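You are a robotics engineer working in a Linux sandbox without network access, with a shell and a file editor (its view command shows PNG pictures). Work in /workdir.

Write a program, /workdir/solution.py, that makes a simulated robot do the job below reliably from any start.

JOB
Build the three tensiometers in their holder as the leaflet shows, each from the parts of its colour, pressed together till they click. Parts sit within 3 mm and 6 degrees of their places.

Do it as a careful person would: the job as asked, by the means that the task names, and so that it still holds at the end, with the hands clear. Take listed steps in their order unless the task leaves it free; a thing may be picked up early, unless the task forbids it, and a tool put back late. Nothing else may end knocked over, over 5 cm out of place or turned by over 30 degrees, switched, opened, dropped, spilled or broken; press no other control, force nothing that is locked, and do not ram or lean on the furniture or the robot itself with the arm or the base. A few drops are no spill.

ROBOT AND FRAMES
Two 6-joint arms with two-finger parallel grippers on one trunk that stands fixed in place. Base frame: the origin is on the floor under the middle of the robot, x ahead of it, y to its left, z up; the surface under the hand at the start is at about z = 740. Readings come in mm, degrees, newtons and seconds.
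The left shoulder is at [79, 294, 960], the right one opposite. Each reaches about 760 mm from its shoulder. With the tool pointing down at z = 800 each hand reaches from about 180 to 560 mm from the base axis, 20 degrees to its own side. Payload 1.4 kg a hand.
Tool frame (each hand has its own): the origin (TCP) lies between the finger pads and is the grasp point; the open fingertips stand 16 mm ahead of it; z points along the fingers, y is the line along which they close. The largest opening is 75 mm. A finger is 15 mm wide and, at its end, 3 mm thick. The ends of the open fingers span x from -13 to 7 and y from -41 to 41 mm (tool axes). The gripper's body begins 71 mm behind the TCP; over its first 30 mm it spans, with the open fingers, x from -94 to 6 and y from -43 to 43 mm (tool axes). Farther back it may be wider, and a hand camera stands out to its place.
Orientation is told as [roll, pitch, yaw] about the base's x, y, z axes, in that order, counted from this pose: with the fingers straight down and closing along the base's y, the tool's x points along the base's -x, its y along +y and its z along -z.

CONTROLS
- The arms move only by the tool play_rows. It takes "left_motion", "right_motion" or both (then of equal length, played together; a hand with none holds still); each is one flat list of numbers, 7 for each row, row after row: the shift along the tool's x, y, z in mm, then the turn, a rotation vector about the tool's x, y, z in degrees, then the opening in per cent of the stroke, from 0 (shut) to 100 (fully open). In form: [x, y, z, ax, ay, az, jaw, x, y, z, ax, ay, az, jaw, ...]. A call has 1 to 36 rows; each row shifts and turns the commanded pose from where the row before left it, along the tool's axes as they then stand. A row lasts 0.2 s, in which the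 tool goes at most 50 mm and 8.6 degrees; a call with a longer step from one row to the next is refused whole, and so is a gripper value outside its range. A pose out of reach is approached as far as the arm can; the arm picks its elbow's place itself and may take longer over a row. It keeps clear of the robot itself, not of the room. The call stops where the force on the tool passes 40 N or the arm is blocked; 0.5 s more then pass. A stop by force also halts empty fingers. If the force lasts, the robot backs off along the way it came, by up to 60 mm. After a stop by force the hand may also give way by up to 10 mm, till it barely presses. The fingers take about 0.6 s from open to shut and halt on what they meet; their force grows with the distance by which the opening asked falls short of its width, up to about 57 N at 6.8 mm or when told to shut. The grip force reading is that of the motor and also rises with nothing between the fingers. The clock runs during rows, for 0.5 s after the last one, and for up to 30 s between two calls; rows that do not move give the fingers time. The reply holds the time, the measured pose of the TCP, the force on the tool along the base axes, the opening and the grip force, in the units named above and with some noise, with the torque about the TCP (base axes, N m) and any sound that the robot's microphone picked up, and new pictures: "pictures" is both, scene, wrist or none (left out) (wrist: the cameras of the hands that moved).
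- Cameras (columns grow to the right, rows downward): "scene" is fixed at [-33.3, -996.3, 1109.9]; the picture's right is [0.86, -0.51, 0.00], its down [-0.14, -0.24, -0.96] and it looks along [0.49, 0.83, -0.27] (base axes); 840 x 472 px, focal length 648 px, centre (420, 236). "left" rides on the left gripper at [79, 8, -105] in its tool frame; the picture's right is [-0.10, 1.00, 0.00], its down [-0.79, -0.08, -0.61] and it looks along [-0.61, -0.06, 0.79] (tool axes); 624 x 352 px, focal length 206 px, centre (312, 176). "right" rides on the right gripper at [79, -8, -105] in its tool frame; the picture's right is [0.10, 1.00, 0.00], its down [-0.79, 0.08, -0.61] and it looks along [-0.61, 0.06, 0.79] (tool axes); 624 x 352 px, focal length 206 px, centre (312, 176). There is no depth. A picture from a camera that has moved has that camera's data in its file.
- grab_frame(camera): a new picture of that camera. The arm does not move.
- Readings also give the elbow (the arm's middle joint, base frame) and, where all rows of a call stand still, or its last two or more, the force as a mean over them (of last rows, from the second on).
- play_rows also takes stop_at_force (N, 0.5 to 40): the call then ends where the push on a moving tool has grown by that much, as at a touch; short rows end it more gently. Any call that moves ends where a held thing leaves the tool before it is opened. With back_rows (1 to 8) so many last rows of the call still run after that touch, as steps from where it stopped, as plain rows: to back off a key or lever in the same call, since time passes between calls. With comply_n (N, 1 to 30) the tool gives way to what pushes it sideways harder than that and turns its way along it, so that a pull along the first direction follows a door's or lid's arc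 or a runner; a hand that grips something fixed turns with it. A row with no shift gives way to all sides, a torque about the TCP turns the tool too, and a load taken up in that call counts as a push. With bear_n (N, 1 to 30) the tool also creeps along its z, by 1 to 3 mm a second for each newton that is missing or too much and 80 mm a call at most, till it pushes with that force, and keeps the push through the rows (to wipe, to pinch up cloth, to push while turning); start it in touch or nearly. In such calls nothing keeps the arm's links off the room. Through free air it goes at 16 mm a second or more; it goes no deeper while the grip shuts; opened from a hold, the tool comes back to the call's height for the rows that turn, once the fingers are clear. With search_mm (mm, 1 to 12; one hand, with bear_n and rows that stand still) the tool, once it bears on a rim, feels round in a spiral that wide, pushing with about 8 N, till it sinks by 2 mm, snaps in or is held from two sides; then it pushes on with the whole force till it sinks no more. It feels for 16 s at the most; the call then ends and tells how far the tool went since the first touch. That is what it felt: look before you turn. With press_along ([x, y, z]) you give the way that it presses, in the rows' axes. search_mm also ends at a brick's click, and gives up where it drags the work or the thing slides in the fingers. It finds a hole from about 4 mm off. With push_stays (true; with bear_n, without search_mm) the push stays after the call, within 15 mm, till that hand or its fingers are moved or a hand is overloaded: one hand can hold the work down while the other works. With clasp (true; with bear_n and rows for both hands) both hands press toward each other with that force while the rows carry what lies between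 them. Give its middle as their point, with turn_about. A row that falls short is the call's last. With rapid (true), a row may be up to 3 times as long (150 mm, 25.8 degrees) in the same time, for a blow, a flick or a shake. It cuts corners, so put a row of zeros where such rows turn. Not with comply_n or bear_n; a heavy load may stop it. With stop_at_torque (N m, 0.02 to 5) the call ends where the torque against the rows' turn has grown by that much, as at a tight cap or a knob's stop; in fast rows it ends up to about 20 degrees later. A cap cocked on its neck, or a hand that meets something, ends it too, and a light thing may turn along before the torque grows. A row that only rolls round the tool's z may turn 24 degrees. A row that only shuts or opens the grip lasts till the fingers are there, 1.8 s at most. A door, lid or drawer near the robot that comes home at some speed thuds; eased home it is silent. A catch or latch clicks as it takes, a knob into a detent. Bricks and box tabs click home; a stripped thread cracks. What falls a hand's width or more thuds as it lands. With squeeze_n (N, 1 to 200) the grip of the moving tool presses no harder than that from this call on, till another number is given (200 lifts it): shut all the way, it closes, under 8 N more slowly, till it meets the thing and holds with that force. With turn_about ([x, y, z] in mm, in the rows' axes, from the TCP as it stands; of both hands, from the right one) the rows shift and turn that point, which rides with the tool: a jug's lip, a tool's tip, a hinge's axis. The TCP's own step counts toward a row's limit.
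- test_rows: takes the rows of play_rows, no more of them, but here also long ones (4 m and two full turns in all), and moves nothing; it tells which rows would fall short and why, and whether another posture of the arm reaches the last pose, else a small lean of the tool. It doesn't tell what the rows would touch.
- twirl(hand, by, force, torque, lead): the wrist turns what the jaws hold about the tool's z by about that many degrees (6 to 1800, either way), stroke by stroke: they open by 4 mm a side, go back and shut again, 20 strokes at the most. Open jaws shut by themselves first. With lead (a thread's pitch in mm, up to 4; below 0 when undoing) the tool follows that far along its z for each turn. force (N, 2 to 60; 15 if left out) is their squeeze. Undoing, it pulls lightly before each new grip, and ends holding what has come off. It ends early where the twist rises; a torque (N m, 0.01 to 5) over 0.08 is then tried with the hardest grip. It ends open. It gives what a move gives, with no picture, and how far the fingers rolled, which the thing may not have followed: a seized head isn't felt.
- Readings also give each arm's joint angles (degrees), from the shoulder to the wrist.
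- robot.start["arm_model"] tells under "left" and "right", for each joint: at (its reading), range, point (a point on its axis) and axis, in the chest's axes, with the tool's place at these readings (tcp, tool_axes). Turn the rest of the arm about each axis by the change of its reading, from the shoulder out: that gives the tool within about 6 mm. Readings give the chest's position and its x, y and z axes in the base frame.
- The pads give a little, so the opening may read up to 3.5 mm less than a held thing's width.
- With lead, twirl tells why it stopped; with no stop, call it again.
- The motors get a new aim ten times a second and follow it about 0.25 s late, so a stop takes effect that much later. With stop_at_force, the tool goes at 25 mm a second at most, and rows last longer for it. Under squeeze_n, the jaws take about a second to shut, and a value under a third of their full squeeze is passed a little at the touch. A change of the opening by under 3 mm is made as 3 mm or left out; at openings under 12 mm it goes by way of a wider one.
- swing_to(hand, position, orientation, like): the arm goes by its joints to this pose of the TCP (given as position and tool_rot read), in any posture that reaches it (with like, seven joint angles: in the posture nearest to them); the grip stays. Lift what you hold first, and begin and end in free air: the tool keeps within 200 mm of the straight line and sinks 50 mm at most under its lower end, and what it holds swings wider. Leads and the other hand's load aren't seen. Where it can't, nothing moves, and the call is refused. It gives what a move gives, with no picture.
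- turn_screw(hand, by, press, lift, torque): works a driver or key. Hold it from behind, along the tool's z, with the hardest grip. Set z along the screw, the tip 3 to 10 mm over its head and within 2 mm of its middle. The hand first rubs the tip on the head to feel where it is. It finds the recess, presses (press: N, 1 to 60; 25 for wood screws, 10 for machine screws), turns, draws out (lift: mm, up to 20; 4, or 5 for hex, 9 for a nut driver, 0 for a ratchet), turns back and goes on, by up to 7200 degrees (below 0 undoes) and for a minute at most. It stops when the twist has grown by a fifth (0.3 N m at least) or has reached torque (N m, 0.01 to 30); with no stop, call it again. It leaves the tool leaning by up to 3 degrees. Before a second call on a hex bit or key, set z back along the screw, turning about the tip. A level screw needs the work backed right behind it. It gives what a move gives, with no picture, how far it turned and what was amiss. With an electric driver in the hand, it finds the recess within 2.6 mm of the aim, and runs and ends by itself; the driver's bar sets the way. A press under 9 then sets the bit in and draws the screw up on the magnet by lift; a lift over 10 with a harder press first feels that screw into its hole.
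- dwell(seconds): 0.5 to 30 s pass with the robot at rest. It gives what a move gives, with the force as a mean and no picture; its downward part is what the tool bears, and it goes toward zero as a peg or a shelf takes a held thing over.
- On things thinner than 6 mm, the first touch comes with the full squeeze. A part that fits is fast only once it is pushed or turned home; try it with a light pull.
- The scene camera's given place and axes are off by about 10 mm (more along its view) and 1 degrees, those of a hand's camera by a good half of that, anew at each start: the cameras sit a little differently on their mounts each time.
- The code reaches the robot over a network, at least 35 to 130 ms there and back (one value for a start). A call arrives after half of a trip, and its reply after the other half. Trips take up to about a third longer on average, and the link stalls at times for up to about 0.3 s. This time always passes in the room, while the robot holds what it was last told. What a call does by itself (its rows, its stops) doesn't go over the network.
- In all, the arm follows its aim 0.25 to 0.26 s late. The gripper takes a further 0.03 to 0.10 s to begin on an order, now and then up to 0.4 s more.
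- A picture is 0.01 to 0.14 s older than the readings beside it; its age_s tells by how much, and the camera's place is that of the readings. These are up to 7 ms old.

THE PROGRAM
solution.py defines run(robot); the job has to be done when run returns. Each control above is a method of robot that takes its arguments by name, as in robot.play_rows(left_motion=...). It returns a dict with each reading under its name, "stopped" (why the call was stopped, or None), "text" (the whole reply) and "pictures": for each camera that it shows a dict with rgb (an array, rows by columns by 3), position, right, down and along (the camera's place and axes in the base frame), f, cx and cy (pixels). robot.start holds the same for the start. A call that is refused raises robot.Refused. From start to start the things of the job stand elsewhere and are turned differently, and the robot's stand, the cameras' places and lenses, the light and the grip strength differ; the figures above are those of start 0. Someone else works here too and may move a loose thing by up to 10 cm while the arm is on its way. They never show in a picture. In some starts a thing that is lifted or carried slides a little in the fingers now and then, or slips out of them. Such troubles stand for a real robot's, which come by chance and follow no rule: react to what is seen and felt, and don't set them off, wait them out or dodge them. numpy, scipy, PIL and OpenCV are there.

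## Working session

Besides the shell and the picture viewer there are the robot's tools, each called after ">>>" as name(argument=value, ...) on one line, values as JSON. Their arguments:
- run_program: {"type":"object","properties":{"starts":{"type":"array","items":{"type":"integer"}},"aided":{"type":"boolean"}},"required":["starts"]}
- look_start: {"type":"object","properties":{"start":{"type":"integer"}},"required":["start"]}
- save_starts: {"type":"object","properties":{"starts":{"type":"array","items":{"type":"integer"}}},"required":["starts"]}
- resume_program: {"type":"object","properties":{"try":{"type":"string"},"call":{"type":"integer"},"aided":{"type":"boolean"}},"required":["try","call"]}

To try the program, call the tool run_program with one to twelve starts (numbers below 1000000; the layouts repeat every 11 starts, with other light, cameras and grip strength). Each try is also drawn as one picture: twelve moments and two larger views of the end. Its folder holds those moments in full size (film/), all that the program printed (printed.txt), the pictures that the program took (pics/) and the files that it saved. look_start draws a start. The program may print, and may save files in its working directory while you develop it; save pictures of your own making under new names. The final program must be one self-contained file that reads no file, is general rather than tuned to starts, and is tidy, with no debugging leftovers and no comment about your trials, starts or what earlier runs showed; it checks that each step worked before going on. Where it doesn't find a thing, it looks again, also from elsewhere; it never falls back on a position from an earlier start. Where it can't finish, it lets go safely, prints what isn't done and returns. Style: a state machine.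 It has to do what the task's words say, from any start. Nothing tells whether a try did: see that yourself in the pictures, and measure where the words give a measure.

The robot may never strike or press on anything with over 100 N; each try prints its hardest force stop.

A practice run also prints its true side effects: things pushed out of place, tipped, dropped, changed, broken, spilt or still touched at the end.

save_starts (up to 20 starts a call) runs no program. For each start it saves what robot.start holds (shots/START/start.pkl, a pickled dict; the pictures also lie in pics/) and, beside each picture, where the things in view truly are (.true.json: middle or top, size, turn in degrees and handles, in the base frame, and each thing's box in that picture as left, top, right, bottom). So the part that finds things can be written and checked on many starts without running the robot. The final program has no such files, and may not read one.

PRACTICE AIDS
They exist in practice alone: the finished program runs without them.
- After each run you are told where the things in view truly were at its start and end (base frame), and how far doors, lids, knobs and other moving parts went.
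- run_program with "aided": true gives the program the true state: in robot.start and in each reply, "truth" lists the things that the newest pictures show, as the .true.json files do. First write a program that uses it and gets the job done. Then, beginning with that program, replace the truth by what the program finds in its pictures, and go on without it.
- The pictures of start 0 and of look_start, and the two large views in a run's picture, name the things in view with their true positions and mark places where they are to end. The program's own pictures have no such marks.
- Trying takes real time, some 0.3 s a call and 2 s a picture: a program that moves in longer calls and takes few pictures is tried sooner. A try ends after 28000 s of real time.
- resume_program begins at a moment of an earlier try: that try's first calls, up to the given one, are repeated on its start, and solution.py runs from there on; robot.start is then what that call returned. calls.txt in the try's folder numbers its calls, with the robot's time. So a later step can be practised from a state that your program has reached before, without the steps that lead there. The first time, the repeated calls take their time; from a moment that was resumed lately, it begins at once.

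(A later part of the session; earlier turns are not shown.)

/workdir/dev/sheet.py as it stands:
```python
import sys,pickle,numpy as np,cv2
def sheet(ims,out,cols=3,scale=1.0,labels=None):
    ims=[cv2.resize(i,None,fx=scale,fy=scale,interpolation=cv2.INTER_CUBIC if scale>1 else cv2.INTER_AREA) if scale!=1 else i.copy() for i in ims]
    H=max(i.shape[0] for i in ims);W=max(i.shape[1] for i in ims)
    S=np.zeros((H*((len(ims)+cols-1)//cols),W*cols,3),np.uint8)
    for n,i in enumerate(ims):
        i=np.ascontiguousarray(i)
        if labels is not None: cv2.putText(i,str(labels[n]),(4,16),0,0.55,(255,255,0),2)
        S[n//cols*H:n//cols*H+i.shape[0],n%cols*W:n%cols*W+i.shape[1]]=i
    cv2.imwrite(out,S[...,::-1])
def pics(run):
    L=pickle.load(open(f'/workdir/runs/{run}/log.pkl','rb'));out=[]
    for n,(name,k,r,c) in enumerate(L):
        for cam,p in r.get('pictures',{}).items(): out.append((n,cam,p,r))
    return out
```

```bash
cd /workdir; cat src/h_job.py
```

```text
from g_plan import *  #DEV


# ---------------------------------------------------------------- the job

SURVEY_INWARD = [(0, 9, 96, 75, 0, 0), (42, 4, 105, 71, 0, -21), (33, 3, 109, 69, 0, 96), (36, 27, 75, 66, -16, 6),
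                 (36, 24, 87, 41, -3, -60), (21, 24, 87, 49, 16, 60), (8, 28, 78, 46, 0, 0)]
SURVEY_OUTWARD = {"left": [(5, 20, 86, 60, -10, 59), (9, 23, 84, 55, 10, -59)],
                  "right": [(-9, 20, 86, 60, -10, 59), (-7, 23, 84, 55, 10, -59), (-34, 22, 83, 63, 0, -9),
                            (-33, 3, 109, 69, 0, -96), (-21, 11, 96, 73, 0, 22)]}
BORE_EDGE, SWAY = 10.7, 1.2
HOOK = [(0, 0, 4), (18, -2.2, 2), (18, -2.2, -3.5), (18, 3.2, -3.5), (9, 3.2, -3.5), (0, 3.2, -4.5), (0, 0, -9)]
SOFT_SQUEEZE, ENTRY_FORCE, PRESS_STEP, PRESS_MOST = 5.0, 6.0, 4.0, 64.0
MOST_PLANS, MOST_RESCUES, MOST_ENTRIES, MOST_PRESSES, MOST_SETBACKS = 10, 8, 4, 3, 60


class Setback(Exception):
    """A step did not go as planned."""


class Job:
    """The state machine. Each state is a method that does one step, checks it and gives the next state."""

    def __init__(self, robot):
        self.robot, self.drive = robot, Drive(robot)
        self.world = World(self.drive)
        self.planner = Planner(self.world)
        self.todo = list(itertools.product(STEPS, COLOURS))
        self.put_off, self.views, self.doubted = [], [], []
        self.arm = self.move = self.hold = self.pusher = None
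        self.to_stack = self.in_place = self.pressed = False
        self.tries, self.searches = Counter(), Counter()
        self.entries = self.rounds = self.setbacks = 0

    def run(self):
        state = self.survey
        while state:
            self.trace(state)  #DEV
            try:
                state = state()
            except (Setback, self.robot.Refused, np.linalg.LinAlgError) as trouble:
                print("setback:", trouble)
                self.setbacks += 1
                state = self.recover if self.setbacks < MOST_SETBACKS + 15 else None
        for kind, colour in self.put_off + self.todo:
            print(f"not done: the {COLOURS[colour]} tensiometer's {kind}")

    # ------------------------------------------------------------ motions

    def checked(self, reply):
        if reply is None:
            raise Setback(f"the {self.arm.hand} arm can't reach that far")
        if reply["stopped"]:
            raise Setback(reply["stopped"])

    def travel(self, goal):
        """Takes the working arm to some joint angles by a free path."""
        corners = Space(self.world, self.arm, other_parked=False).route(goal)
        if corners is None:
            raise Setback(f"no free path for the {self.arm.hand} arm")
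        self.checked(self.drive.travel(self.arm, corners))

    def use(self, arm):
        """Makes one arm the working one; the other goes out of the way."""
        other = self.drive.other(arm)
        if np.abs(other.q - other.park).max() > 3:
            self.arm = other
            self.travel(other.park)
        self.arm = arm

    def close_in(self, goal, step, tolerance):
        """Takes the tool straight to a pose and trims what the soft joints leave over; gives what remains."""
        for _ in range(3):
            self.checked(self.drive.slide(self.arm, goal, step))
            short = norm(self.arm.tool[:3, 3] - goal[:3, 3])
            if not tolerance < short < 5:
                break
        return short

    def reach(self, goal, step=12.0, tolerance=1.0):
        short = self.close_in(goal, step, tolerance)
        if short > 2.5:
            raise Setback(f"the {self.arm.hand} hand is held up {short:.0f} mm short")

    def shift(self, way, step=16.0):
        self.checked(self.drive.slide(self.arm, shifted(self.arm.tool, way), step))

    def bringing(self, T):
        """The tool's pose, nearest to its present one, that puts the held part's lower end and axis at T."""
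        held = self.arm.held()
        end = held.point(0)
        return nudged(self.arm.tool, np.r_[T[:3, 3] - end, turn_onto(held.axis, T[:3, 2])], end)

    def look(self, target=None, unsure=()):
        self.views = [self.world.look(self.arm, target, unsure)]

    def look_again(self, point, target=None, unsure=()):
        """Adds a picture of a point from a new direction, if there is a place to take it from."""
        arm, q = self.planner.vantage(point, [view.eye for view in self.views])
        if arm:
            self.use(arm)
            self.travel(q)
            self.views.append(self.world.look(arm, target, unsure))

    def tour(self, arm, offset=0.0):
        """Moves an arm through its overview poses; yields at each."""
        for q in SURVEY_INWARD + SURVEY_OUTWARD[arm.hand]:
            self.use(arm)
            q = (np.array(q) + offset * np.array([5, -5, -2, 2, 0, 12])) * [-arm.side, 1, 1, 1, -arm.side, -arm.side]
            corners = Space(self.world, arm, other_parked=False).route(q)
            if corners and Space(self.world, arm).gaps(q, FULL_OPEN, None, 20).min() > 15:
                self.checked(self.drive.travel(arm, corners))
                yield

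    # ------------------------------------------------------------ states: finding and choosing

    def survey(self):
        """Calibrates the arms and maps the bench."""
        views = []
        for offset in (0, 1):
            views += [self.world.snap(arm) for arm in self.drive.arms for _ in self.tour(arm, offset)]
            if self.world.calibrate(views):
                self.world.map(views)
                return self.choose
        print("the holder was not found")
        return self.finish

    def sought(self):
        """The missing parts that are worth another search; the one whose turn it is gets the most."""
        kind, colour = self.todo[0]
        return [part for part in self.world.missing
                if self.searches[part] < (4 if not self.candidates() and part.serves(kind, colour) else 1)]

    def candidates(self):
        """The loose parts that will do for the present step; one that is on the stack already rules out the others."""
        kind, colour = self.todo[0]
        parts = [part for part in self.world.parts if part.serves(kind, colour)]
        return [part for part in parts if self.world.perch(part, colour) is not None] or parts

    def lookouts(self, parts):
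        """Adds picture after picture: of where some parts were last, then of the whole bench; yields at each."""
        yield
        for part in [part for part in parts if part.T[2, 3] > TABLE - 50]:
            for _ in range(3):
                if part in self.world.missing:
                    self.look_again(np.r_[part.centre[:2], TABLE + 15])
                    yield
        for arm in sorted(self.drive.arms, key=lambda arm: arm is not self.arm):
            for _ in self.tour(arm, (1, -1, 0, 2)[max(self.searches[part] for part in parts) % 4]):
                self.views.append(self.world.look(arm))
                yield

    def search(self):
        """Looks for missing parts; each find is confirmed from a second direction."""
        parts = self.sought()
        self.searches.update(parts)
        for _ in self.lookouts(parts):
            finds = self.world.spot(self.views)
            for find in finds:
                self.look_again(find.centre)
            if finds:
                self.world.discover(self.views)
            if not any(part in self.world.missing for part in parts):
                break
        self.views = []
        return self.choose

    def choose(self):
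        """Plans the next transfer: of the part whose turn it is, or of one that has to make way or come forward."""
        if self.setbacks > MOST_SETBACKS:
            return self.finish
        if not self.todo:
            return self.take_up_again if self.put_off and self.rounds < 2 else self.inspect
        if self.sought():
            return self.search
        (kind, colour), parts = self.todo[0], self.candidates()
        height = self.world.perch(parts[0], colour) if parts else None
        self.entries, self.to_stack, self.pressed = 0, False, False
        self.in_place = kind in PUSH_FITS and height is not None and height < 6 and self.tries["press"] % MOST_PRESSES > 0
        self.move = self.tries["rescue"] < MOST_RESCUES and self.planner.rescue(self.todo)
        if self.move:
            self.tries["rescue"], self.in_place = self.tries["rescue"] + 1, False
        elif parts and self.tries["plan"] < MOST_PLANS:
            self.tries["plan"] += 1
            self.move, self.to_stack = (self.planner.take_hold(parts[0]), True) if self.in_place \
                else self.planner.fetch(parts, colour)
        return self.approach if self.move else self.abandon

    def next_step(self, todo):
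        self.todo, self.doubted, self.world.tried = todo, [], []
        self.tries.clear()
        return self.choose

    def abandon(self):
        """Puts one tensiometer off and goes on with the others."""
        colour = self.todo[0][1]
        self.put_off += [step for step in self.todo if step[1] == colour]
        return self.next_step([step for step in self.todo if step[1] != colour])

    def take_up_again(self):
        """Gives what was put off another round."""
        todo, self.put_off = sorted(self.put_off, key=lambda step: STEPS.index(step[0])), []
        self.rounds += 1
        self.searches.clear()
        return self.next_step(todo)

    # ------------------------------------------------------------ states: picking up

    def sight(self, part):
        """Looks at a part; it is given up if it shows badly, unless a search has confirmed it at that place."""
        self.look(part)
        if part in self.world.parts and self.world.agreement(part) < 0.35 and not self.in_place \
                and not any(norm(part.centre - place) < 4 for place in self.doubted):
            self.doubted.append(part.centre)
            self.world.lose(part)
        return part in self.world.parts

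    def approach(self):
        """Brings the open fingers round the part, by eye."""
        part, arm, self.hold = self.move.part, self.move.grip.arm, self.move.pick
        on_part = inverse(part.T) @ self.hold.tool
        self.world.tried.append((arm, self.hold.tool))
        self.use(arm)
        arm.jaw = self.hold.opening
        self.travel(arm.solve(shifted(self.hold.tool, self.hold.way_out)))
        if not self.sight(part):
            return self.choose
        way_in = shifted(part.T @ on_part, np.linspace(1, 0, 7)[:, None] * self.hold.way_out)
        if np.isinf(Space(self.world, arm).toll(way_in[None], self.hold.opening, slack=0.6)[0]):
            return self.choose
        self.reach(way_in[4], 20.0, 1.6)
        if not self.sight(part):
            self.shift(0.7 * self.hold.way_out)
            return self.choose
        self.reach(part.T @ on_part, 7.0)
        return self.grasp

    def grasp(self):
        """Shuts the fingers clear of the bench, checks the width, lifts the part and measures how it sits."""
        arm, part, grip = self.arm, self.move.part, self.move.grip
        for _ in range(5):
            if arm.force[2] > 6:
                self.shift(UP)
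        off = inverse(arm.tool) @ part.T @ inverse(grip.T)
        self.world.remove(part)
        arm.taken = nudged(grip.T, np.r_[off[:3, 3], rotvec(off[:3, :3])] * [1, 0, 1, 0, 1, 0], np.zeros(3))
        arm.load = part.at(arm.taken)
        self.drive.grip(arm, 0, SOFT_SQUEEZE if part.kind == "collar" else 200.0)
        if not grip.width - 5.5 < arm.opening < max(grip.width, 2 * part.radius) + 3:
            self.let_go()
            raise Setback(f"the fingers did not meet the {part} as expected")
        if self.in_place:
            self.pusher = Pusher(self.drive, arm, self.bringing(self.world.place_of(*self.todo[0])))
            return self.press
        tops = [s.point(s.length)[2] for s in self.world.stacks.values() if norm((s.centre - part.centre)[:2]) < 15]
        self.shift(max([LIFT] + [top - part.lowest() + 15 for top in tops]) * UP, 9.0)
        self.look()
        return self.carry

    def let_go(self):
        """Opens the fingers on a part whose place is then unknown."""
        self.world.missing.insert(0, self.arm.held())
        self.arm.load, self.views = None, []
        self.drive.grip(self.arm, max(self.hold.opening, self.arm.opening + 6))

    # ------------------------------------------------------------ states: putting down

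    def carry(self):
        """Takes the held part over its goal, by a hold that suits the way it sits in the fingers."""
        arm = self.arm
        grips = [Grip(arm, arm.load.T, arm.opening + 1.5, 0.0)]
        goal = self.move.goal.with_grips(grips)
        if not goal.hold(0):
            self.to_stack = False
            goal = self.planner.nearest_rest(arm.held(), grips)
        if not goal:
            return self.drop
        self.move, self.hold = self.move._replace(goal=goal), goal.hold(0)
        self.world.tried.append((arm, self.hold.tool))
        self.travel(arm.solve(shifted(self.hold.tool, goal.rise * UP)))
        return self.line_up if self.to_stack else self.set_down

    def set_down(self):
        """Puts the held part on the bench and looks where it has come to rest."""
        rest = self.move.goal.part
        self.look()
        self.reach(self.bringing(shifted(rest.T, 8 * UP)), 14.0, 2.0)
        self.checked(self.drive.slide(self.arm, self.bringing(rest.T), 3.0))
        part = self.release()
        self.world.add(part, settle(part, self.world.things))
        self.sight(part)
        return self.choose

    def release(self):
        """Opens the fingers and backs off; gives the part as it was left."""
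        part, self.arm.load = self.arm.load.at(self.arm.held().T), None
        self.drive.grip(self.arm, self.hold.opening)
        self.drive.slide(self.arm, shifted(self.arm.tool, self.hold.way_out), 11.0)
        return part

    def drop(self):
        """Lowers a part that fits no planned place straight onto whatever is below, and lets go."""
        arm = self.arm
        depths = np.arange(0.0, arm.held().lowest() - TABLE, 2.0)
        q = arm.solve(shifted(arm.tool, -depths[:, None] * UP))
        gaps = Space(self.world, arm).gaps(np.nan_to_num(q), arm.opening, arm.load, 2).min(1)
        self.drive.play(arm, q[:np.cumprod((joint_room(q) > 0) & (gaps > 0)).sum():3], still=1)
        self.let_go()
        self.shift(STAND_OFF * UP)
        return self.choose

    # ------------------------------------------------------------ states: assembling

    def line_up(self):
        """Centres the held part just over its seat, by eye; later attempts aim a little to each side."""
        kind, colour = self.todo[0]
        aim = heading(120 * self.entries) * 1.5 * (self.entries > 1) + (self.world.entry(kind, colour) + 5) * UP
        for _ in range(2):
            self.look(self.world.stacks.get(colour))
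            seat = self.world.place_of(kind, colour)
            if angle(self.arm.held().axis, seat[:3, 2]) > 8:
                return self.try_again
            for _ in range(3):
                off = carry(inverse(seat), self.arm.held().point(0)) - aim
                if norm(off[:2]) < 0.6 and abs(off[2]) < 2:
                    break
                self.checked(self.drive.slide(self.arm, self.bringing(seat @ pose(aim)), 8.0))
        self.drive.clicked = False
        return self.thread if kind == "collar" else self.enter

    def try_again(self):
        """Lifts a part clear of its seat, to bring it up afresh."""
        self.entries += 1
        self.shift(HOVER * UP)
        return self.carry if self.entries < MOST_ENTRIES else self.put_back

    def hook(self, shoulder, way):
        """The tool's path that tilts the held collar, hooks one edge of its bore over the shoulder and levels it."""
        axis, level = shoulder[:3, 2], self.bringing(shoulder)
        ahead = way * unit(np.cross(self.arm.tool[:3, 1], axis))
        edge = pose(shoulder[:3, 3] - BORE_EDGE * ahead, np.c_[ahead, np.cross(axis, ahead), axis])
        keys = [edge @ pose([x, 0, z], about(1, -tilt)) @ inverse(edge) @ level for tilt, x, z in HOOK]
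        return np.vstack([between(a, b, 2.5, 3.0) for a, b in zip([self.arm.tool] + keys, keys)])

    def thread(self):
        """Hooks a collar over the shaft's shoulder and checks that it then slides down freely."""
        arm, world, (kind, colour) = self.arm, self.world, self.todo[0]
        seat, entry = world.place_of(kind, colour), world.entry(kind, colour)
        shoulder, lowest = entry - SPIGOT, self.planner.short_of_seat(kind, colour)
        space = Space(world, arm, [world.stacks[colour]])
        hooks = [self.hook(seat @ pose(shoulder * UP), way) for way in ((1, -1), (-1, 1))[self.entries % 2]]
        path = next((tools for tools in hooks if np.isfinite(space.toll(tools[None], arm.opening)[0])), None)
        if path is not None:
            self.checked(self.drive.play(arm, arm.solve(path), still=1))
        pusher = Pusher(self.drive, arm, self.bringing(seat))
        for step in (8, 10, 25, 25):
            self.checked(pusher.go(max(pusher.level - step, lowest)))
            if pusher.height > pusher.level + 5 or pusher.level == lowest:
                break
        if pusher.height < shoulder - 22:
            return self.leave
        self.checked(pusher.go(entry + 6))
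        return self.try_again

    def enter(self):
        """Feels the part down into its seat, with no more force than that takes."""
        kind, colour = self.todo[0]
        entry, force = self.world.entry(kind, colour), 0.0
        pusher = self.pusher = Pusher(self.drive, self.arm, self.bringing(self.world.place_of(kind, colour)))
        self.checked(pusher.go(entry - 4))
        while pusher.height > 2.5 and force <= ENTRY_FORCE:
            before = pusher.height
            self.checked(pusher.go(max(0.0, before - (5 if before > entry - 6 else 9)), force))
            if pusher.height > before - 1.5:
                force += 2.0
        if kind in PUSH_FITS and pusher.height < entry - 6.5:
            return self.press
        pusher.go(pusher.height)
        if kind not in PUSH_FITS and pusher.height < entry - 8:
            return self.leave
        pusher.go(entry + 6)
        self.entries += 1
        return self.line_up if self.entries < MOST_ENTRIES else self.put_back

    def press(self):
        """Presses the part straight down, harder step by step, till it clicks."""
        pusher = self.pusher
        pusher.seated = self.bringing(self.world.place_of(*self.todo[0], upright=True))
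        self.tries["press"], self.pressed = self.tries["press"] + 1, True
        while not self.drive.clicked and pusher.force < PRESS_MOST and pusher.can_press(pusher.force + PRESS_STEP / 2):
            if pusher.go(0.0, pusher.force + PRESS_STEP / (1 if pusher.can_press(pusher.force + PRESS_STEP) else 2))["stopped"]:
                break
        pusher.ease()
        return self.plumb

    def plumb(self):
        """Sways the stack once round in a light grip, which frees its foot from the hole's wall, and centres it."""
        arm, upright, foot = self.arm, self.pusher.seated, self.world.holder.seat(self.todo[0][1])[:3, 3]
        self.drive.grip(arm, 0, SOFT_SQUEEZE)
        sway = [nudged(upright, np.r_[0, 0, 0, SWAY * heading(yaw)], foot) for yaw in range(0, 480, 30)]
        self.checked(self.drive.play(arm, arm.solve(np.array([*sway, upright])), still=1, start=self.pusher.commanded))
        self.close_in(upright, 3.0, 1.2)
        return self.leave

    def put_back(self):
        """Sets a part that won't go in down on the bench, to be taken afresh."""
        self.to_stack = False
        self.shift(HOVER * UP)
        rest = self.planner.nearest_rest(self.arm.held(), self.move.goal.grips)
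        self.move = self.move._replace(goal=rest or self.move.goal)
        return self.carry if rest else self.drop

    def leave(self):
        """Lets go of the seated part and checks by eye that it is home."""
        (kind, colour), world = self.todo[0], self.world
        part = self.release().at(world.place_of(kind, colour))
        self.look(world.stacks.get(colour), [part])
        for again in (True, True, False):
            seen = world.find_on_stack(part, colour, self.views)
            if not again or (seen and world.perch(seen, colour) < 3):
                break
            self.look_again(part.centre, world.stacks.get(colour), [part])
        home = seen and world.perch(seen, colour) < (6 if self.drive.clicked else 3)
        if kind in PUSH_FITS:
            home = (home or not seen) if self.drive.clicked else home and self.tries["press"] >= 2 * MOST_PRESSES
        if home:
            world.build(kind, colour)
            return self.next_step(self.todo[1:])
        if seen:
            world.add(seen, spread(1.0, 1.0))
        else:
            world.missing.insert(0, part)
        return self.choose

    # ------------------------------------------------------------ states: trouble and the end

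    def recover(self):
        """After a setback: goes on with a part that is still held, else clears the hand and plans afresh."""
        arm = self.arm
        self.drive.play(arm, still=4)
        if arm.load and arm.opening < self.move.grip.width - 6:
            self.let_go()
        if arm.load and self.pressed:
            return self.leave
        space = Space(self.world, arm, other_parked=False)
        back = -arm.tool[:3, 2]
        ways = 50 * unit([UP, UP + back, back, self.hold.way_out if self.hold else UP])
        q = arm.solve(shifted(arm.tool, ways[:, None] * np.linspace(0.2, 1, 5)[:, None]))
        room = [space.gaps(path, arm.opening, arm.load, 15).min(1).sum() if joint_room(path).min() > 0 else -np.inf for path in q]
        if np.isfinite(max(room)):
            self.drive.play(arm, q[np.argmax(room)], still=1)
        if self.world.holder is None:
            return self.survey
        self.look()
        if not arm.load:
            return self.choose
        self.entries += 1
        return self.carry if self.entries < MOST_ENTRIES else self.put_back if self.entries < 2 * MOST_ENTRIES else self.drop

    def inspect(self):
        """Measures how each stack stands."""
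        for colour, stack in self.world.stacks.items():
            self.views = []
            for _ in range(2):
                self.look_again(stack.point(stack.length - 50), stack)
            print(COLOURS[colour], carry(inverse(self.world.holder.seat(colour)), stack.point(stack.length)).round(1))  #DEV
        return self.finish

    def finish(self):
        """Takes both hands clear."""
        for arm in self.drive.arms:
            self.use(arm)


def run(robot):
    Job(robot).run()
```

```bash
cd /workdir; cat dev/dbg.py dev/lib.py dev/rep.sh build.py; ls dev runs
```

```text
"""development hooks: logs, annotated pictures, checkpoints"""
import pickle,time,os,sys,types,traceback,numpy as np,cv2
np.set_printoptions(precision=1,suppress=True,linewidth=200)
def wrap(G):
    M=types.ModuleType('sol'); M.__dict__.update(G); sys.modules['sol']=M
    for k,v in G.items():
        if isinstance(v,type) and v.__module__==G.get('__name__') or k in('Grip','Hold','Transfer'): v.__module__='sol'
    Job,World,Drive,Sighting,carry,norm=(G[k] for k in 'Job World Drive Sighting carry norm'.split())
    S=dict(calls=0,look=0,t0=time.time(),truth=None,clock=0)
    class R:
        def __init__(s,r): s.r=r; s.start=r.start; s.Refused=r.Refused
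        def play_rows(s,**k):
            r=s.r.play_rows(**k); S['calls']+=1; S['clock']=r['clock']
            if r.get('truth'): S['truth']=r['truth']
            h='left' if 'left_motion' in k else 'right'
            with open('log.txt','a') as f: print(S['calls'],'%.1f'%r['clock'],h,len(k[h+'_motion'])//7,r[h+'_position'],r[h+'_tool_rot'],'w',r[h+'_width'],'g',r[h+'_grasp_force'],'F',r[h+'_contact_force'],r.get('heard') or '',r['stopped'] or '',file=f)
            if r.get('heard') and 'snap' not in str(r['heard']): print('   HEARD',r['heard'])
            return r
    def lean(T):
        a=T[:3,2]; return 'end' if abs(a[1])>.9 else '%d'%round(np.degrees(np.arctan2(-a[0],-a[2])))
    def jtrace(job,state):
        n=state.__name__; x=''
        if n=='approach':
            m=job.move; h=-(m.grip.T[:3,3]-[0,0,7])@m.grip.T[:3,2]
            x='%s at %s t%.0f %s lean %s h%.0f cost %.1f open %.0f -> %s'%(m.part,m.part.centre.round(),m.part.tilt,m.grip.arm.hand,lean(m.grip.T),h,m.cost,m.pick.opening,'STACK' if job.to_stack else '%s t%.0f'%(m.goal.part.centre.round(),m.goal.part.tilt))
        if n=='search': x=[str(p) for p in job.world.missing]
        if n=='carry': x='w %.1f'%job.arm.opening
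        print('[%d %.0fs r%.0f] %s'%(S['calls'],S['clock'],time.time()-S['t0'],n),x,flush=True)
        if n in('choose','inspect'):
            r,v=job.robot,job.views; job.robot=job.drive.robot=None; job.views=[]; m=job.move; job.move=None
            pickle.dump((job,n,S['calls'],S['look']),open('ck_%04d.pkl'%S['calls'],'wb')); job.robot=job.drive.robot=r; job.views=v; job.move=m
    def wtrace(w,view,arm,target):
        S['look']+=1; k=2
        im=cv2.resize(view.rgb.astype(np.uint8),None,fx=k,fy=k,interpolation=cv2.INTER_CUBIC)
        bodies=w.things+([arm.held()] if arm.load else [])
        hid=view.hidden.copy(); view.mask()
        for b in bodies:
            s=Sighting.of(view,b,bodies,2)
            if s is None: continue
            for u,e in zip(view.project(carry(b.T,s.points))[0],s.errors()):
                x,y=np.rint((u+.5)*k-.5).astype(int); im[y:y+2,x:x+2]=(255,0,255) if abs(e)<1 else (255,255,0)
        view.hidden=hid
        cv2.imwrite('L%03d.jpg'%S['look'],im[::-1,::-1,::-1],[1,88])
        x='   look %d'%S['look']
        if target is not None: x+=' target %s'%(w.edge_counts.get(target),)+' c %s'%target.centre+' t%.1f'%target.tilt
        if arm.load:
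            d=G['difference'](arm.load.T,arm.taken); x+=' load %.2f d %s lean %s'%(arm.load_agreement,d[[0,1,2,4]],lean(arm.load.T))
        print(x,flush=True)
    slide=Drive.slide
    def slide2(d,arm,goal,*a,**k):
        e0=G['difference'](goal,arm.tool); r=slide(d,arm,goal,*a,**k)
        if os.path.exists('/tmp/verbose'): print('      slide',e0,'left',G['difference'](goal,arm.tool),'F',arm.force)
        if S['calls']>int(open('/tmp/stop').read()): raise SystemError('stop')
        return r
    Drive.slide=slide2
    ml=World.measure_load
    def ml2(w,arm,view):
        rec=dict(rgb=view.rgb.astype(np.uint8),f=view.f,c=view.c,given=view.given,hand=arm.hand,values=arm.model.values.copy(),opening=arm.opening,other=view.other_arm,light=view.light,
                 taken=arm.taken.copy(),kind=arm.load.kind,colour=arm.load.colour,stacks=[(s.colour,s.T,s.sections) for s in w.stacks.values()],first=arm.load.__dict__.setdefault('first',arm.taken.copy()),n=S['look']+1)
        ml(w,arm,view); rec['result']=arm.load.T.copy(); pickle.dump(rec,open('load_%03d.pkl'%rec['n'],'wb'))
    World.measure_load=ml2
    Job.trace=jtrace; World.trace=wtrace
    def run(robot):
        job=Job(R(robot)); first=None
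        if robot.start['clock']>1:
            old,n,S['calls'],S['look']=pickle.load(open(open('/tmp/resume').read().strip(),'rb'))
            for p in old.world.things+old.world.missing:
                if isinstance(p,G['Part']) and not hasattr(p,'scale'): p.scale=np.ones(3)
            for k,v in old.__dict__.items():
                if k!='robot' and not (k=='searches' and isinstance(v,int)): job.__dict__[k]=v
            job.world.__dict__.setdefault('tried',[])
            job.drive.robot=job.robot; job.drive.note(robot.start)
            job.survey=getattr(job,n)
        try:
            if os.path.exists('/tmp/exp.py'): exec(open('/tmp/exp.py').read(),dict(G,job=job,S=S))
            else: job.run()
        except Exception: traceback.print_exc(file=sys.stdout)
        print('END real %.0f calls %d'%(time.time()-S['t0'],S['calls']))
    return run
import sys,pickle,json,glob,os
sys.path.insert(0,'/workdir/dev')
G={'__name__':'solution'}
exec(open('/workdir/solution.py').read(),G)
globals().update({k:v for k,v in G.items() if k!='__name__'})
from sheet import sheet
def picture(path):
    p=json.load(open(path[:-4]+'.json')); p['rgb']=cv2.imread(path)[...,::-1]; return p
#!/bin/bash
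# compact report of a run
grep -v -E '^      push|^   look|^   check|^mount' $1/printed.txt | python3 -c "
import sys,re
out=''
for l in sys.stdin:
    l=l.rstrip(); m=re.match(r'\[(\d+) (\d+)s r(\d+)\] (\w+) ?(.*)',l)
    if not m: out+='\n  !! '+l[:170]+'\n'; continue
    n=m[4]
    if n=='approach': out+='\n[%s r%s] %s:'%(m[1],m[3],re.sub(r'\s+',' ',m[5]).replace('.]',']').replace('. ',' '))
    elif n in('choose','grasp'): pass
    elif n=='carry': out+=' '+m[5].replace(' ','')
    else: out+=' '+n+(m[5] if n=='search' else '')
print(re.sub(r'\n+','\n',out).replace(' line_up enter press plumb leave',' OK').replace(' line_up enter leave',' OK').replace(' line_up thread leave',' OK'))
"
"""build.py [dev]: concatenates src/ into solution.py"""
import glob,sys
dev='dev' in sys.argv
out=[]
for f in sorted(glob.glob('/workdir/src/?_*.py')):
    for l in open(f):
        if '#DEV' in l and (not dev or 'import *' in l): continue
        out.append(l)
s=''.join(out)
if dev: s+="\n\nimport sys; sys.path.insert(0,'/workdir/dev')\nimport dbg; run=dbg.wrap(globals())\n"
open('/workdir/solution.py','w').write(s); print(s.count('\n'),'lines')
dev:
E1.pkl
__pycache__
blocked.py
body.py
body2.py
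bot.py
c1.py
cal1.py
cal2.py
cal3.py
cal4.py
dbg.py
e1.py
f1.py
g1.py
g2.py
k1.py
k2.py
kin.py
lay.py
lib.py
m1.py
m2.py
m3.py
m4.py
mask_left.npy
mask_right.npy
p1.py
p2.py
p3.py
presses.py
rep.sh
s1.py
sh1.py
sheet.py
t1.py
t2.py
t3.py
t4.py
t5.py
t6.py
tools.py
vis.py
xb.py

runs:
002_start1
003_start0
004_start3
005_start3
006_start0
008_start3
009_start3
010_start3
011_start3
012_start3
013_start3
014_start3
015_start0
015_start1
015_start10
015_start2
015_start3
015_start4
015_start5
015_start6
015_start7
015_start8
015_start9
016_start3
017_start3
018_start3
019_start3
020_start3
021_start3
022_start3
023_start3
024_start0
024_start1
024_start3
025_start1
026_start1
027_start1
027_start3
028_start3
```

```bash
cd /workdir; python build.py dev; cat /tmp/stop; ls /tmp/exp.py /tmp/verbose; df -h /workdir | tail -1
```

```text
2387 lines
9999
/dev/vda        252G  9.9G   72G  13% /
ls: cannot access '/tmp/exp.py': No such file or directory
ls: cannot access '/tmp/verbose': No such file or directory
```

>>> run_program(starts=[33,35,37,38])

```text
start 33: the program ran to its end; ended at 740 s after 442 calls; force stops 0; side effects: tm collar1 is still touched; picture: runs/029_start33/film.png
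truly, at the start (base frame, mm): ceramic cup middle [363.0, 219.0, 778.0], turned -122.0 degrees; drip collar middle [601.0, 85.0, 746.0], turned -52.0 degrees; ceramic cup middle [307.0, -184.0, 778.0], turned 151.0 degrees; drip collar middle [587.0, -34.0, 746.0], turned 60.0 degrees; ceramic cup middle [432.0, 0.0, 778.0], turned -153.0 degrees; drip collar middle [599.0, -125.0, 746.0], turned -23.0 degrees; shaft middle [395.0, 75.0, 751.0], turned 113.0 degrees; sight tube middle [509.0, -596.0, 753.0], turned -67.0 degrees; vacuum gauge middle [613.0, -453.0, 769.0], turned 40.0 degrees; shaft middle [505.0, 205.0, 807.0], turned -90.0 degrees; sight tube middle [423.0, -154.0, 753.0], turned 43.0 degrees; vacuum gauge middle [341.0, -510.0, 757.0], turned 70.0 degrees; shaft middle [505.0, 287.0, 827.0], turned -90.0 degrees; sight tube middle [334.0, -304.0, 753.0], turned -86.0 degrees; vacuum gauge middle [413.0, -230.0, 757.0], turned -9.0 degrees; cup rack middle [460.0, 205.0, 757.0], turned -90.0 degrees
truly, at the end (base frame, mm): ceramic cup middle [515.0, -15.0, 790.0], turned -147.0 degrees; drip collar middle [601.0, 86.0, 746.0], turned -53.0 degrees; ceramic cup middle [515.0, -110.0, 790.0], turned 178.0 degrees; drip collar middle [515.0, -15.0, 923.0], turned 10.0 degrees; ceramic cup middle [515.0, -205.0, 790.0], turned 177.0 degrees; drip collar middle [599.0, -125.0, 746.0], turned -23.0 degrees; shaft middle [515.0, -15.0, 853.0], turned -94.0 degrees; sight tube middle [509.0, -596.0, 753.0], turned -67.0 degrees; vacuum gauge middle [613.0, -453.0, 769.0], turned 40.0 degrees; shaft middle [515.0, -110.0, 873.0], turned -129.0 degrees; sight tube middle [328.0, -152.0, 753.0], turned -53.0 degrees; vacuum gauge middle [341.0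, -510.0, 757.0], turned 70.0 degrees; shaft middle [515.0, -205.0, 893.0], turned -139.0 degrees; sight tube middle [334.0, -304.0, 753.0], turned -86.0 degrees; vacuum gauge middle [413.0, -230.0, 757.0], turned -9.0 degrees; cup rack middle [460.0, 205.0, 757.0], turned -90.0 degrees
 12N h -11.4 [-2.8  4.3 -0.1  1.6  1.3  0.1] [-2.  1.  6.]  
      push 0.0 16N h -20.3 [-6.7  7.1 -0.3  3.3  2.8  0.3] [-3.  4.  6.]  
      push 0.0 20N h -21.9 [-7.7  7.3 -0.4  3.4  2.9  0.2] [ 0.  0. 10.]  
      push 0.0 24N h -24.0 [-9.2  8.4 -0.4  3.6  3.   0.2] [ 0. -1. 14.]  
      push 0.0 28N h -27.1 [-10.5   9.9  -0.5   4.1   3.4   0.3] [ 1.  0. 16.]  
      push 0.0 0N h -11.5 [-4.7  5.4 -0.1  2.2  2.   0.6] [-4.  4. -4.] snap 
[415 690s r753] plumb 
[419 698s r760] leave 
   look 86 target None c [ 517.7 -208.4  790.1] t0.3
   check 50/53 share 0.63 at 0.0 [ 0.6 -0.9 -0.5] 0.4
[422 702s r764] choose 
[422 702s r764] approach drip collar at [ 601. -129.  746.] t0 right lean 22 h12 cost 0.6 open 56 -> STACK
   look 87 target [84 91] c [ 600.8 -128.5  745.7] t0.1
setback: the right hand is held up 3 mm short
[428 716s r773] recover 
   look 88
[431 720s r776] choose 
[431 720s r777] approach drip collar at [313. 134. 745.] t0 right lean 22 h12 cost 0.7 open 56 -> STACK
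   look 89 target [84 86] c [313.6 134.3 745.3] t0.3
   look 90 target [86 86] c [313.6 134.2 745.2] t0.3
[437 731s r784] grasp 
   look 91 load 0.92 d [ 2.1 -0.3  1.1 -1.9] lean 20
[440 736s r788] carry w 39.6
[441 739s r792] line_up 
Traceback (most recent call last):
  File "/workdir/dev/dbg.py", line 76, in run
    else: job.run()
          ~~~~~~~^^
  File "solution.py", line 1947, in run
    state = state()
  File "solution.py", line 2226, in line_up
    self.look(self.world.stacks.get(colour))
    ~~~~~~~~~^^^^^^^^^^^^^^^^^^^^^^^^^^^^^^^
  File "solution.py", line 2002, in look
    self.views = [self.world.look(self.arm, target, unsure)]
                  ~~~~~~~~~~~~~~~^^^^^^^^^^^^^^^^^^^^^^^^^^
  File "solution.py", line 1472, in look
    self.trace(view, arm, target)  #DEV
    ~~~~~~~~~~^^^^^^^^^^^^^^^^^^^
  File "/workdir/dev/dbg.py", line 38, in wtrace
    s=Sighting.of(view,b,bodies,2)
  File "solution.py", line 762, in of
    points, directions, surfaces = map(np.concatenate, zip(*body.edges(local, 2.5 * depth / view.f)))
                                                            ~~~~~~~~~~^^^^^^^^^^^^^^^^^^^^^^^^^^^^^
  File "solution.py", line 472, in edges
    found.append(circle_samples(z * UP, radius, step, self.colour))
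                 ~~~~~~~~~~~~~~^^^^^^^^^^^^^^^^^^^^^^^^^^^^^^^^^^^
  File "solution.py", line 340, in circle_samples
    n = int(np.clip(2 * np.pi * radius / step, 12, 56))
ValueError: cannot convert float NaN to integer
END real 793 calls 442

start 35: the program ran to its end; ended at 1893 s after 1126 calls; force stops 0; side effects: none; picture: runs/029_start35/film.png
truly, at the start (base frame, mm): ceramic cup middle [345.0, -113.0, 752.0], turned -173.0 degrees; drip collar middle [362.0, -171.0, 746.0], turned -73.0 degrees; ceramic cup middle [375.0, -308.0, 752.0], turned -50.0 degrees; drip collar middle [371.0, 48.0, 746.0], turned 51.0 degrees; ceramic cup middle [375.0, -71.0, 778.0], turned 78.0 degrees; drip collar middle [390.0, -398.0, 746.0], turned 135.0 degrees; shaft middle [490.0, -197.0, 751.0], turned -131.0 degrees; sight tube middle [683.0, -318.0, 753.0], turned 175.0 degrees; vacuum gauge middle [440.0, -284.0, 757.0], turned -142.0 degrees; shaft middle [591.0, 81.0, 807.0], turned -115.0 degrees; sight tube middle [636.0, -245.0, 753.0], turned 30.0 degrees; vacuum gauge middle [496.0, -586.0, 769.0], turned -31.0 degrees; shaft middle [625.0, 156.0, 827.0], turned -115.0 degrees; sight tube middle [427.0, -401.0, 753.0], turned -172.0 degrees; vacuum gauge middle [512.0, -362.0, 760.0], turned -33.0 degrees; cup rack middle [550.0, 100.0, 757.0], turned -115.0 degrees
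truly, at the end (base frame, mm): ceramic cup middle [565.0, -115.0, 790.0], turned 25.0 degrees; drip collar middle [565.0, -305.0, 842.0], turned -92.0 degrees; ceramic cup middle [565.0, -210.0, 790.0], turned 94.0 degrees; drip collar middle [565.0, -115.0, 842.0], turned 21.0 degrees; ceramic cup middle [565.0, -305.0, 790.0], turned 37.0 degrees; drip collar middle [564.0, -210.0, 842.0], turned 167.0 degrees; shaft middle [565.0, -115.0, 853.0], turned -151.0 degrees; sight tube middle [565.0, -115.0, 906.0], turned -95.0 degrees; vacuum gauge middle [565.0, -115.0, 942.0], turned 171.0 degrees; shaft middle [565.0, -210.0, 873.0], turned -132.0 degrees; sight tube middle [565.0, -210.0, 946.0], turned -154.0 degrees; vacuum gauge middle [565.0, -210.0, 982.0], turned 21.0 degrees; shaft middle [565.0, -305.0, 893.0], turned -19.0 degrees; sight tube middle [565.0, -305.0, 986.0], turned 144.0 degrees; vacuum gauge middle [565.0, -305.0, 1022.0], turned 103.0 degrees; cup rack middle [550.0, 100.0, 757.0], turned -115.0 degrees
 -0. ] [ 2. -0. 14.]  
      push 0.0 20N h -9.2 [-6.2 -0.6  0.4  0.1  2.4 -0.1] [ 2.  2. 16.] snap 
      push 0.0 0N h -0.2 [-0.5  0.9  0.  -0.1  0.1  0.2] [-6. -1. -2.]  
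[1069 1792s r1866] plumb 
[1072 1798s r1875] leave 
   look 239 target [33 40] c [ 558.9 -316.2  858.7] t1.7
   check 96/110 share 0.69 at 0.0 [-1.9 -0.9  1. ] 1.6
[1075 1803s r1879] choose 
[1075 1803s r1879] approach blue gauge at [ 502. -373.  760.] t60 right lean 38 h22 cost 2.4 open 62 -> STACK
   look 240 target [75 84] c [ 502.  -372.6  760. ] t60.5
   look 241 target [79 95] c [ 501.9 -372.5  759.9] t60.7
[1082 1816s r1887] grasp 
   look 242 load 0.85 d [ 0.5 -0.3  0.2  0.3] lean 38
[1085 1820s r1892] carry w 46.2
[1086 1826s r1897] line_up 
   look 243 target [ 91 107] c [ 556.6 -317.6  882.8] t0.2 load 0.72 d [ 0.4 -0.2  0.1  0.6] lean 38
   look 244 target [105 120] c [ 556.8 -317.5  882.7] t0.2 load 0.59 d [ 0.3 -0.5  0.2 -0.1] lean 37
[1093 1833s r1905] enter 
      push 6.5 0N h 3.7 [-0.9 -0.5  0.   0.1  0.3 -0.1] [4. 0. 2.]  
      push 0.0 0N h 2.9 [ 3.3  0.8 -0.   0.  -1.1 -0. ] [ 4. -0.  4.]  
      push 0.0 2N h 1.7 [ 0.7  0.7 -0.   0.2 -0.5  0. ] [-5. -0.  1.]  
[1096 1836s r1909] press 
      push 0.0 6N h -0.0 [-2.4  0.6 -0.   0.1  0.2 -0. ] [ 1. -0.  8.]  
      push 0.0 10N h -1.0 [-4.  -0.5  0.   0.1  0.7 -0.3] [-1.  0. 11.]  
      push 0.0 14N h -2.5 [-6.4  0.7  0.   0.   1.2  0.2] [ 1.  0. 15.]  
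      push 0.0 18N h -3.6 [-7.   0.8  0.   0.1  1.7  0.1] [ 1. -1. 17.]  
      push 0.0 22N h -5.9 [-8.   1.1  0.   0.1  2.3  0.1] [-3. -0. 18.]  
      push 0.0 26N h -8.8 [-9.8  1.   0.   0.1  2.9  0.1] [-3. -0. 21.]  
      push 0.0 30N h -12.4 [-13.3   1.1  -0.    0.2   3.9   0.3] [ 1. -1. 24.] snap 
      push 0.0 0N h 0.0 [-4.   0.6  0.  -0.1  1.   0.4] [-1. -0.  2.]  
[1104 1845s r1922] plumb 
[1107 1851s r1931] leave 
   look 245 target [71 88] c [ 556.6 -317.2  882.6] t0.2
   check 53/75 share 0.75 at 0.0 [ 0.  -0.4  1.3] 1.9
[1110 1855s r1934] choose 
[1110 1855s r1934] inspect 
   look 246 target [ 76 116] c [ 562.4 -127.1  854.5] t1.2
   look 247 target [ 87 135] c [ 562.9 -128.8  854.5] t1.4
green [  3.   -2.5 203.9]
   look 248 target [135 199] c [ 558.7 -221.8  874.4] t0.4
   look 249 target [ 95 142] c [ 559.2 -222.5  874.3] t0.2
orange [ -0.   -0.2 243.7]
   look 250 target [ 96 144] c [ 557.6 -317.3  894.6] t0.5
   look 251 target [110 164] c [ 556.  -314.8  894.6] t0.9
blue [ -1.7   4.4 284. ]
[1125 1889s r1956] finish 
END real 1958 calls 1126

start 37: the program ran to its end; ended at 1282 s after 766 calls; force stops 0; side effects: none; picture: runs/029_start37/film.png
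truly, at the start (base frame, mm): ceramic cup middle [308.0, 229.0, 778.0], turned 3.0 degrees; drip collar middle [403.0, -103.0, 746.0], turned -21.0 degrees; ceramic cup middle [498.0, 54.0, 790.0], turned 87.0 degrees; drip collar middle [614.0, -101.0, 746.0], turned 172.0 degrees; ceramic cup middle [467.0, 349.0, 778.0], turned -99.0 degrees; drip collar middle [416.0, -37.0, 746.0], turned -7.0 degrees; shaft middle [367.0, 151.0, 751.0], turned 153.0 degrees; sight tube middle [564.0, -308.0, 753.0], turned 13.0 degrees; vacuum gauge middle [284.0, -221.0, 757.0], turned 45.0 degrees; shaft middle [499.0, 170.0, 807.0], turned -81.0 degrees; sight tube middle [564.0, -473.0, 753.0], turned -60.0 degrees; vacuum gauge middle [373.0, -430.0, 769.0], turned -179.0 degrees; shaft middle [486.0, 251.0, 827.0], turned -81.0 degrees; sight tube middle [491.0, -459.0, 753.0], turned 85.0 degrees; vacuum gauge middle [365.0, -260.0, 757.0], turned 6.0 degrees; peg board middle [390.0, -450.0, 750.0], turned -107.0 degrees
truly, at the end (base frame, mm): ceramic cup middle [514.0, -15.0, 790.0], turned -21.0 degrees; drip collar middle [515.0, -110.0, 842.0], turned -28.0 degrees; ceramic cup middle [515.0, -110.0, 790.0], turned 68.0 degrees; drip collar middle [515.0, -204.0, 842.0], turned 159.0 degrees; ceramic cup middle [515.0, -205.0, 790.0], turned -161.0 degrees; drip collar middle [514.0, -14.0, 842.0], turned 3.0 degrees; shaft middle [514.0, -15.0, 853.0], turned -161.0 degrees; sight tube middle [514.0, -15.0, 906.0], turned 162.0 degrees; vacuum gauge middle [514.0, -15.0, 942.0], turned 16.0 degrees; shaft middle [515.0, -110.0, 873.0], turned -91.0 degrees; sight tube middle [515.0, -110.0, 946.0], turned 159.0 degrees; vacuum gauge middle [515.0,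 -110.0, 982.0], turned -137.0 degrees; shaft middle [515.0, -205.0, 893.0], turned -123.0 degrees; sight tube middle [515.0, -205.0, 986.0], turned -49.0 degrees; vacuum gauge middle [515.0, -205.0, 1022.0], turned 160.0 degrees; peg board middle [390.0, -450.0, 750.0], turned -107.0 degrees
      push 2.9 2N h 1.1 [-0.1 -0.4  0.   0.   0.6  0.2] [-3. -1.  2.]  
[708 1177s r1204] press 
      push 0.0 6N h -2.1 [ 0.6 -0.9  0.  -0.3  0.5  0.2] [2. 2. 5.]  
      push 0.0 10N h -5.0 [ 0.5 -1.   0.  -0.2  1.   0.2] [-0.  1. 11.]  
      push 0.0 14N h -7.1 [ 0.5 -1.5  0.1 -0.3  1.5  0.3] [-2.  2. 13.]  
      push 0.0 18N h -12.0 [ 0.1 -1.2  0.1 -0.4  2.4  0.3] [-1.  1. 14.]  
      push 0.0 22N h -17.0 [-0.9 -1.2  0.2 -0.5  3.4  0.1] [-1.  1. 16.]  
      push 0.0 0N h 1.1 [ 0.4 -0.9 -0.  -0.  -0.3  0.3] [ 0.  1. -2.]  
[714 1184s r1214] plumb 
[717 1190s r1222] leave 
   look 143 target [ 97 150] c [ 504.1 -208.3  881.5] t0.8
   check 77/91 share 0.62 at 4.0 [ 0.1 -0.3  3.8] 2.3
   look 144 target [31 45] c [ 503.5 -209.4  881.4] t0.4
   check 109/171 share 0.62 at 0.0 [0.  1.4 3.1] 3.5
   look 145 target [33 43] c [ 504.6 -210.3  881.4] t0.9
   check 123/270 share 0.67 at 4.0 [-1.5  2.3  3.5] 0.9
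[725 1206s r1234] choose 
[725 1206s r1234] approach blue gauge at [ 505. -209. 1022.] t1 right lean 30 h22 cost 2.7 open 62 -> STACK
   look 146 target [45 73] c [ 505.3 -209.2 1022.4] t1.9
   look 147 target [38 77] c [ 504.9 -208.6 1022.2] t2.9
[733 1220s r1243] grasp 
[734 1222s r1245] press 
      push 0.0 4N h 1.5 [-0.9  0.4  0.   0.2  0.4  0.1] [ 2.  0. 11.]  
      push 0.0 8N h 0.7 [-2.   0.1  0.   0.2  0.2  0.2] [ 1.  0. 13.]  
      push 0.0 12N h -0.3 [-3.7  0.3  0.1  0.2  0.6  0.3] [ 2.  0. 16.]  
      push 0.0 16N h -1.6 [-5.8 -0.9  0.1 -0.2  1.1  0.2] [-0. -0. 18.]  
      push 0.0 20N h -3.0 [-7.6 -1.4  0.1 -0.4  1.7  0.2] [-1.  0. 19.]  
      push 0.0 24N h -4.4 [-8.2 -2.3  0.2 -0.5  2.3  0.2] [-3. -1. 18.]  
      push 0.0 28N h -5.8 [-9.  -0.2  0.2  0.2  2.8  0.1] [-2. -2. 21.] snap 
      push 0.0 0N h 1.3 [-3.5  0.6  0.1  0.2  0.7  0.4] [4. 1. 6.]  
[742 1231s r1258] plumb 
[747 1240s r1269] leave 
   look 148 target [108 126] c [ 504.7 -209.2  881.5] t0.7
   check 49/76 share 0.98 at 0.0 [-0.9  0.7  2.4] 3.0
[750 1244s r1272] choose 
[750 1244s r1272] inspect 
   look 149 target [ 77 117] c [506.6 -17.7 854.5] t1.5
   look 150 target [ 85 142] c [506.5 -18.9 854.5] t0.9
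green [  1.8   0.2 204. ]
   look 151 target [107 135] c [ 505.  -114.3  874.5] t0.5
   look 152 target [ 74 111] c [ 505.2 -114.   874.5] t0.9
orange [  1.9   0.7 244. ]
   look 153 target [ 77 132] c [ 504.4 -208.3  894.5] t0.8
   look 154 target [100 141] c [ 504.5 -209.4  894.5] t0.9
blue [  2.9  -1.7 284. ]
[765 1278s r1293] finish 
END real 1295 calls 766

start 38: the program ran to its end; ended at 856 s after 529 calls; force stops 0; side effects: none; picture: runs/029_start38/film.png
truly, at the start (base frame, mm): ceramic cup middle [565.0, 130.0, 778.0], turned -130.0 degrees; drip collar middle [312.0, -115.0, 746.0], turned 20.0 degrees; ceramic cup middle [473.0, 79.0, 778.0], turned 175.0 degrees; drip collar middle [389.0, -56.0, 746.0], turned -132.0 degrees; ceramic cup middle [351.0, 306.0, 778.0], turned -35.0 degrees; drip collar middle [407.0, 47.0, 746.0], turned 109.0 degrees; shaft middle [460.0, 372.0, 751.0], turned 48.0 degrees; sight tube middle [356.0, -563.0, 753.0], turned 46.0 degrees; vacuum gauge middle [343.0, -494.0, 757.0], turned 100.0 degrees; shaft middle [505.0, 205.0, 807.0], turned -90.0 degrees; sight tube middle [357.0, -79.0, 753.0], turned 4.0 degrees; vacuum gauge middle [413.0, -401.0, 769.0], turned 53.0 degrees; shaft middle [505.0, 287.0, 827.0], turned -90.0 degrees; sight tube middle [340.0, -325.0, 753.0], turned -152.0 degrees; vacuum gauge middle [573.0, -332.0, 757.0], turned -133.0 degrees; peg board middle [458.0, -402.0, 750.0], turned -91.0 degrees
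truly, at the end (base frame, mm): ceramic cup middle [515.0, -15.0, 790.0], turned -149.0 degrees; drip collar middle [514.0, -15.0, 842.0], turned 11.0 degrees; ceramic cup middle [515.0, -111.0, 790.0], turned 170.0 degrees; drip collar middle [389.0, -56.0, 746.0], turned -132.0 degrees; ceramic cup middle [514.0, -205.0, 790.0], turned -55.0 degrees; drip collar middle [515.0, -111.0, 842.0], turned 60.0 degrees; shaft middle [515.0, -15.0, 853.0], turned 161.0 degrees; sight tube middle [515.0, -15.0, 906.0], turned -180.0 degrees; vacuum gauge middle [515.0, -15.0, 942.0], turned 169.0 degrees; shaft middle [515.0, -111.0, 873.0], turned -115.0 degrees; sight tube middle [515.0, -111.0, 946.0], turned 45.0 degrees; vacuum gauge middle [515.0, -111.0, 982.0], turned 93.0 degrees; shaft middle [822.0, 214.0, 752.0], turned -8.0 degrees; sight tube middle [340.0, -325.0, 753.0], turned -152.0 degrees; vacuum gauge middle [573.0, -332.0, 757.0], turned -133.0 degrees; cup rack middle [460.0, 205.0, 757.0], turned -90.0 degrees
[478 771s r829] leave 
   look 92 target [ 92 105] c [512.5 -13.9 842.5] t0.3
   check 54/72 share 1.14 at 0.0 [-0.2 -0.2  1.3] 2.5
[481 775s r833] choose 
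[481 775s r833] approach orange gauge at [ 412. -401.  770.] t1 right lean 30 h22 cost 1.2 open 62 -> STACK
   look 93 target [63 78] c [ 411.4 -400.6  769.5] t0.8
   look 94 target [60 84] c [ 411.7 -400.8  769.5] t0.9
[487 786s r840] grasp 
   look 95 load 0.85 d [1.2 0.4 0.1 1.5] lean 32
[490 790s r844] carry w 46.8
[491 794s r848] line_up 
   look 96 target [114 126] c [ 512.5 -108.9  862.6] t0.1 load 0.74 d [ 0.  0.  0. -0.] lean 35
   look 97 target [121 139] c [ 512.4 -108.8  862.6] t0.2 load 0.64 d [-0.4  0.5  0.  -1. ] lean 34
[497 801s r856] enter 
      push 6.5 0N h 6.4 [-0.6  0.5  0.  -0.2  0.   0.1] [2. 0. 1.]  
      push 1.4 0N h 3.6 [ 2.1  1.5 -0.   0.1 -0.7  0.1] [4. 2. 4.]  
      push 0.0 0N h 3.8 [ 4.   2.6 -0.1  0.4 -1.3  0.1] [3. 1. 5.]  
      push 0.0 2N h 2.4 [ 1.4  1.  -0.  -0.  -0.4  0. ] [-3. -2.  2.]  
[501 805s r861] press 
      push 0.0 6N h 0.2 [-1.   0.1  0.  -0.3  0.1  0. ] [6. 2. 9.]  
      push 0.0 10N h -0.8 [-2.5 -0.8  0.  -0.3  0.5  0. ] [ 1. -0. 11.]  
      push 0.0 14N h -2.5 [-4.  -0.7  0.1 -0.4  1.1 -0.1] [-4. -1. 10.]  
      push 0.0 18N h -3.4 [-4.9 -0.9  0.1 -0.6  1.4 -0.2] [ 1.  0. 18.]  
      push 0.0 22N h -6.4 [-9.7 -2.2  0.2 -0.8  2.9  0.1] [-2. -0. 19.] snap 
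      push 0.0 0N h 0.1 [-5.2 -0.9  0.1 -0.2  1.4 -0.1] [-3. -2.  1.]  
[507 812s r869] plumb 
[511 818s r879] leave 
   look 98 target [ 88 104] c [ 512.5 -108.9  862.6] t0.6
   check 50/71 share 0.70 at 0.0 [ 0.  -0.3  1.1] 2.0
[514 823s r882] choose 
[514 823s r882] take_up_again 
[514 823s r882] choose 
[514 823s r883] abandon 
[514 823s r883] choose 
[514 823s r883] take_up_again 
[514 823s r883] choose 
[514 823s r883] abandon 
[514 823s r883] choose 
[514 823s r883] inspect 
   look 99 target [ 82 128] c [513.9 -12.3 854.4] t1.9
   look 100 target [ 89 145] c [513.6 -15.5 854.4] t1.6
green [  3.7  -2.9 203.9]
   look 101 target [ 95 145] c [ 513.5 -110.   874.6] t1.1
   look 102 target [ 76 117] c [ 513.5 -108.7  874.5] t1.0
orange [  2.8  -0.2 243.9]
   look 103 target [48 50] c [ 512.7 -203.7  789.9] t0.4
   look 104 target [54 60] c [ 512.6 -203.7  789.8] t0.3
blue [-0.6  0.1 75.3]
[528 852s r903] finish 
not done: the blue tensiometer's shaft
not done: the blue tensiometer's collar
not done: the blue tensiometer's tube
not done: the blue tensiometer's gauge
END real 905 calls 529
```

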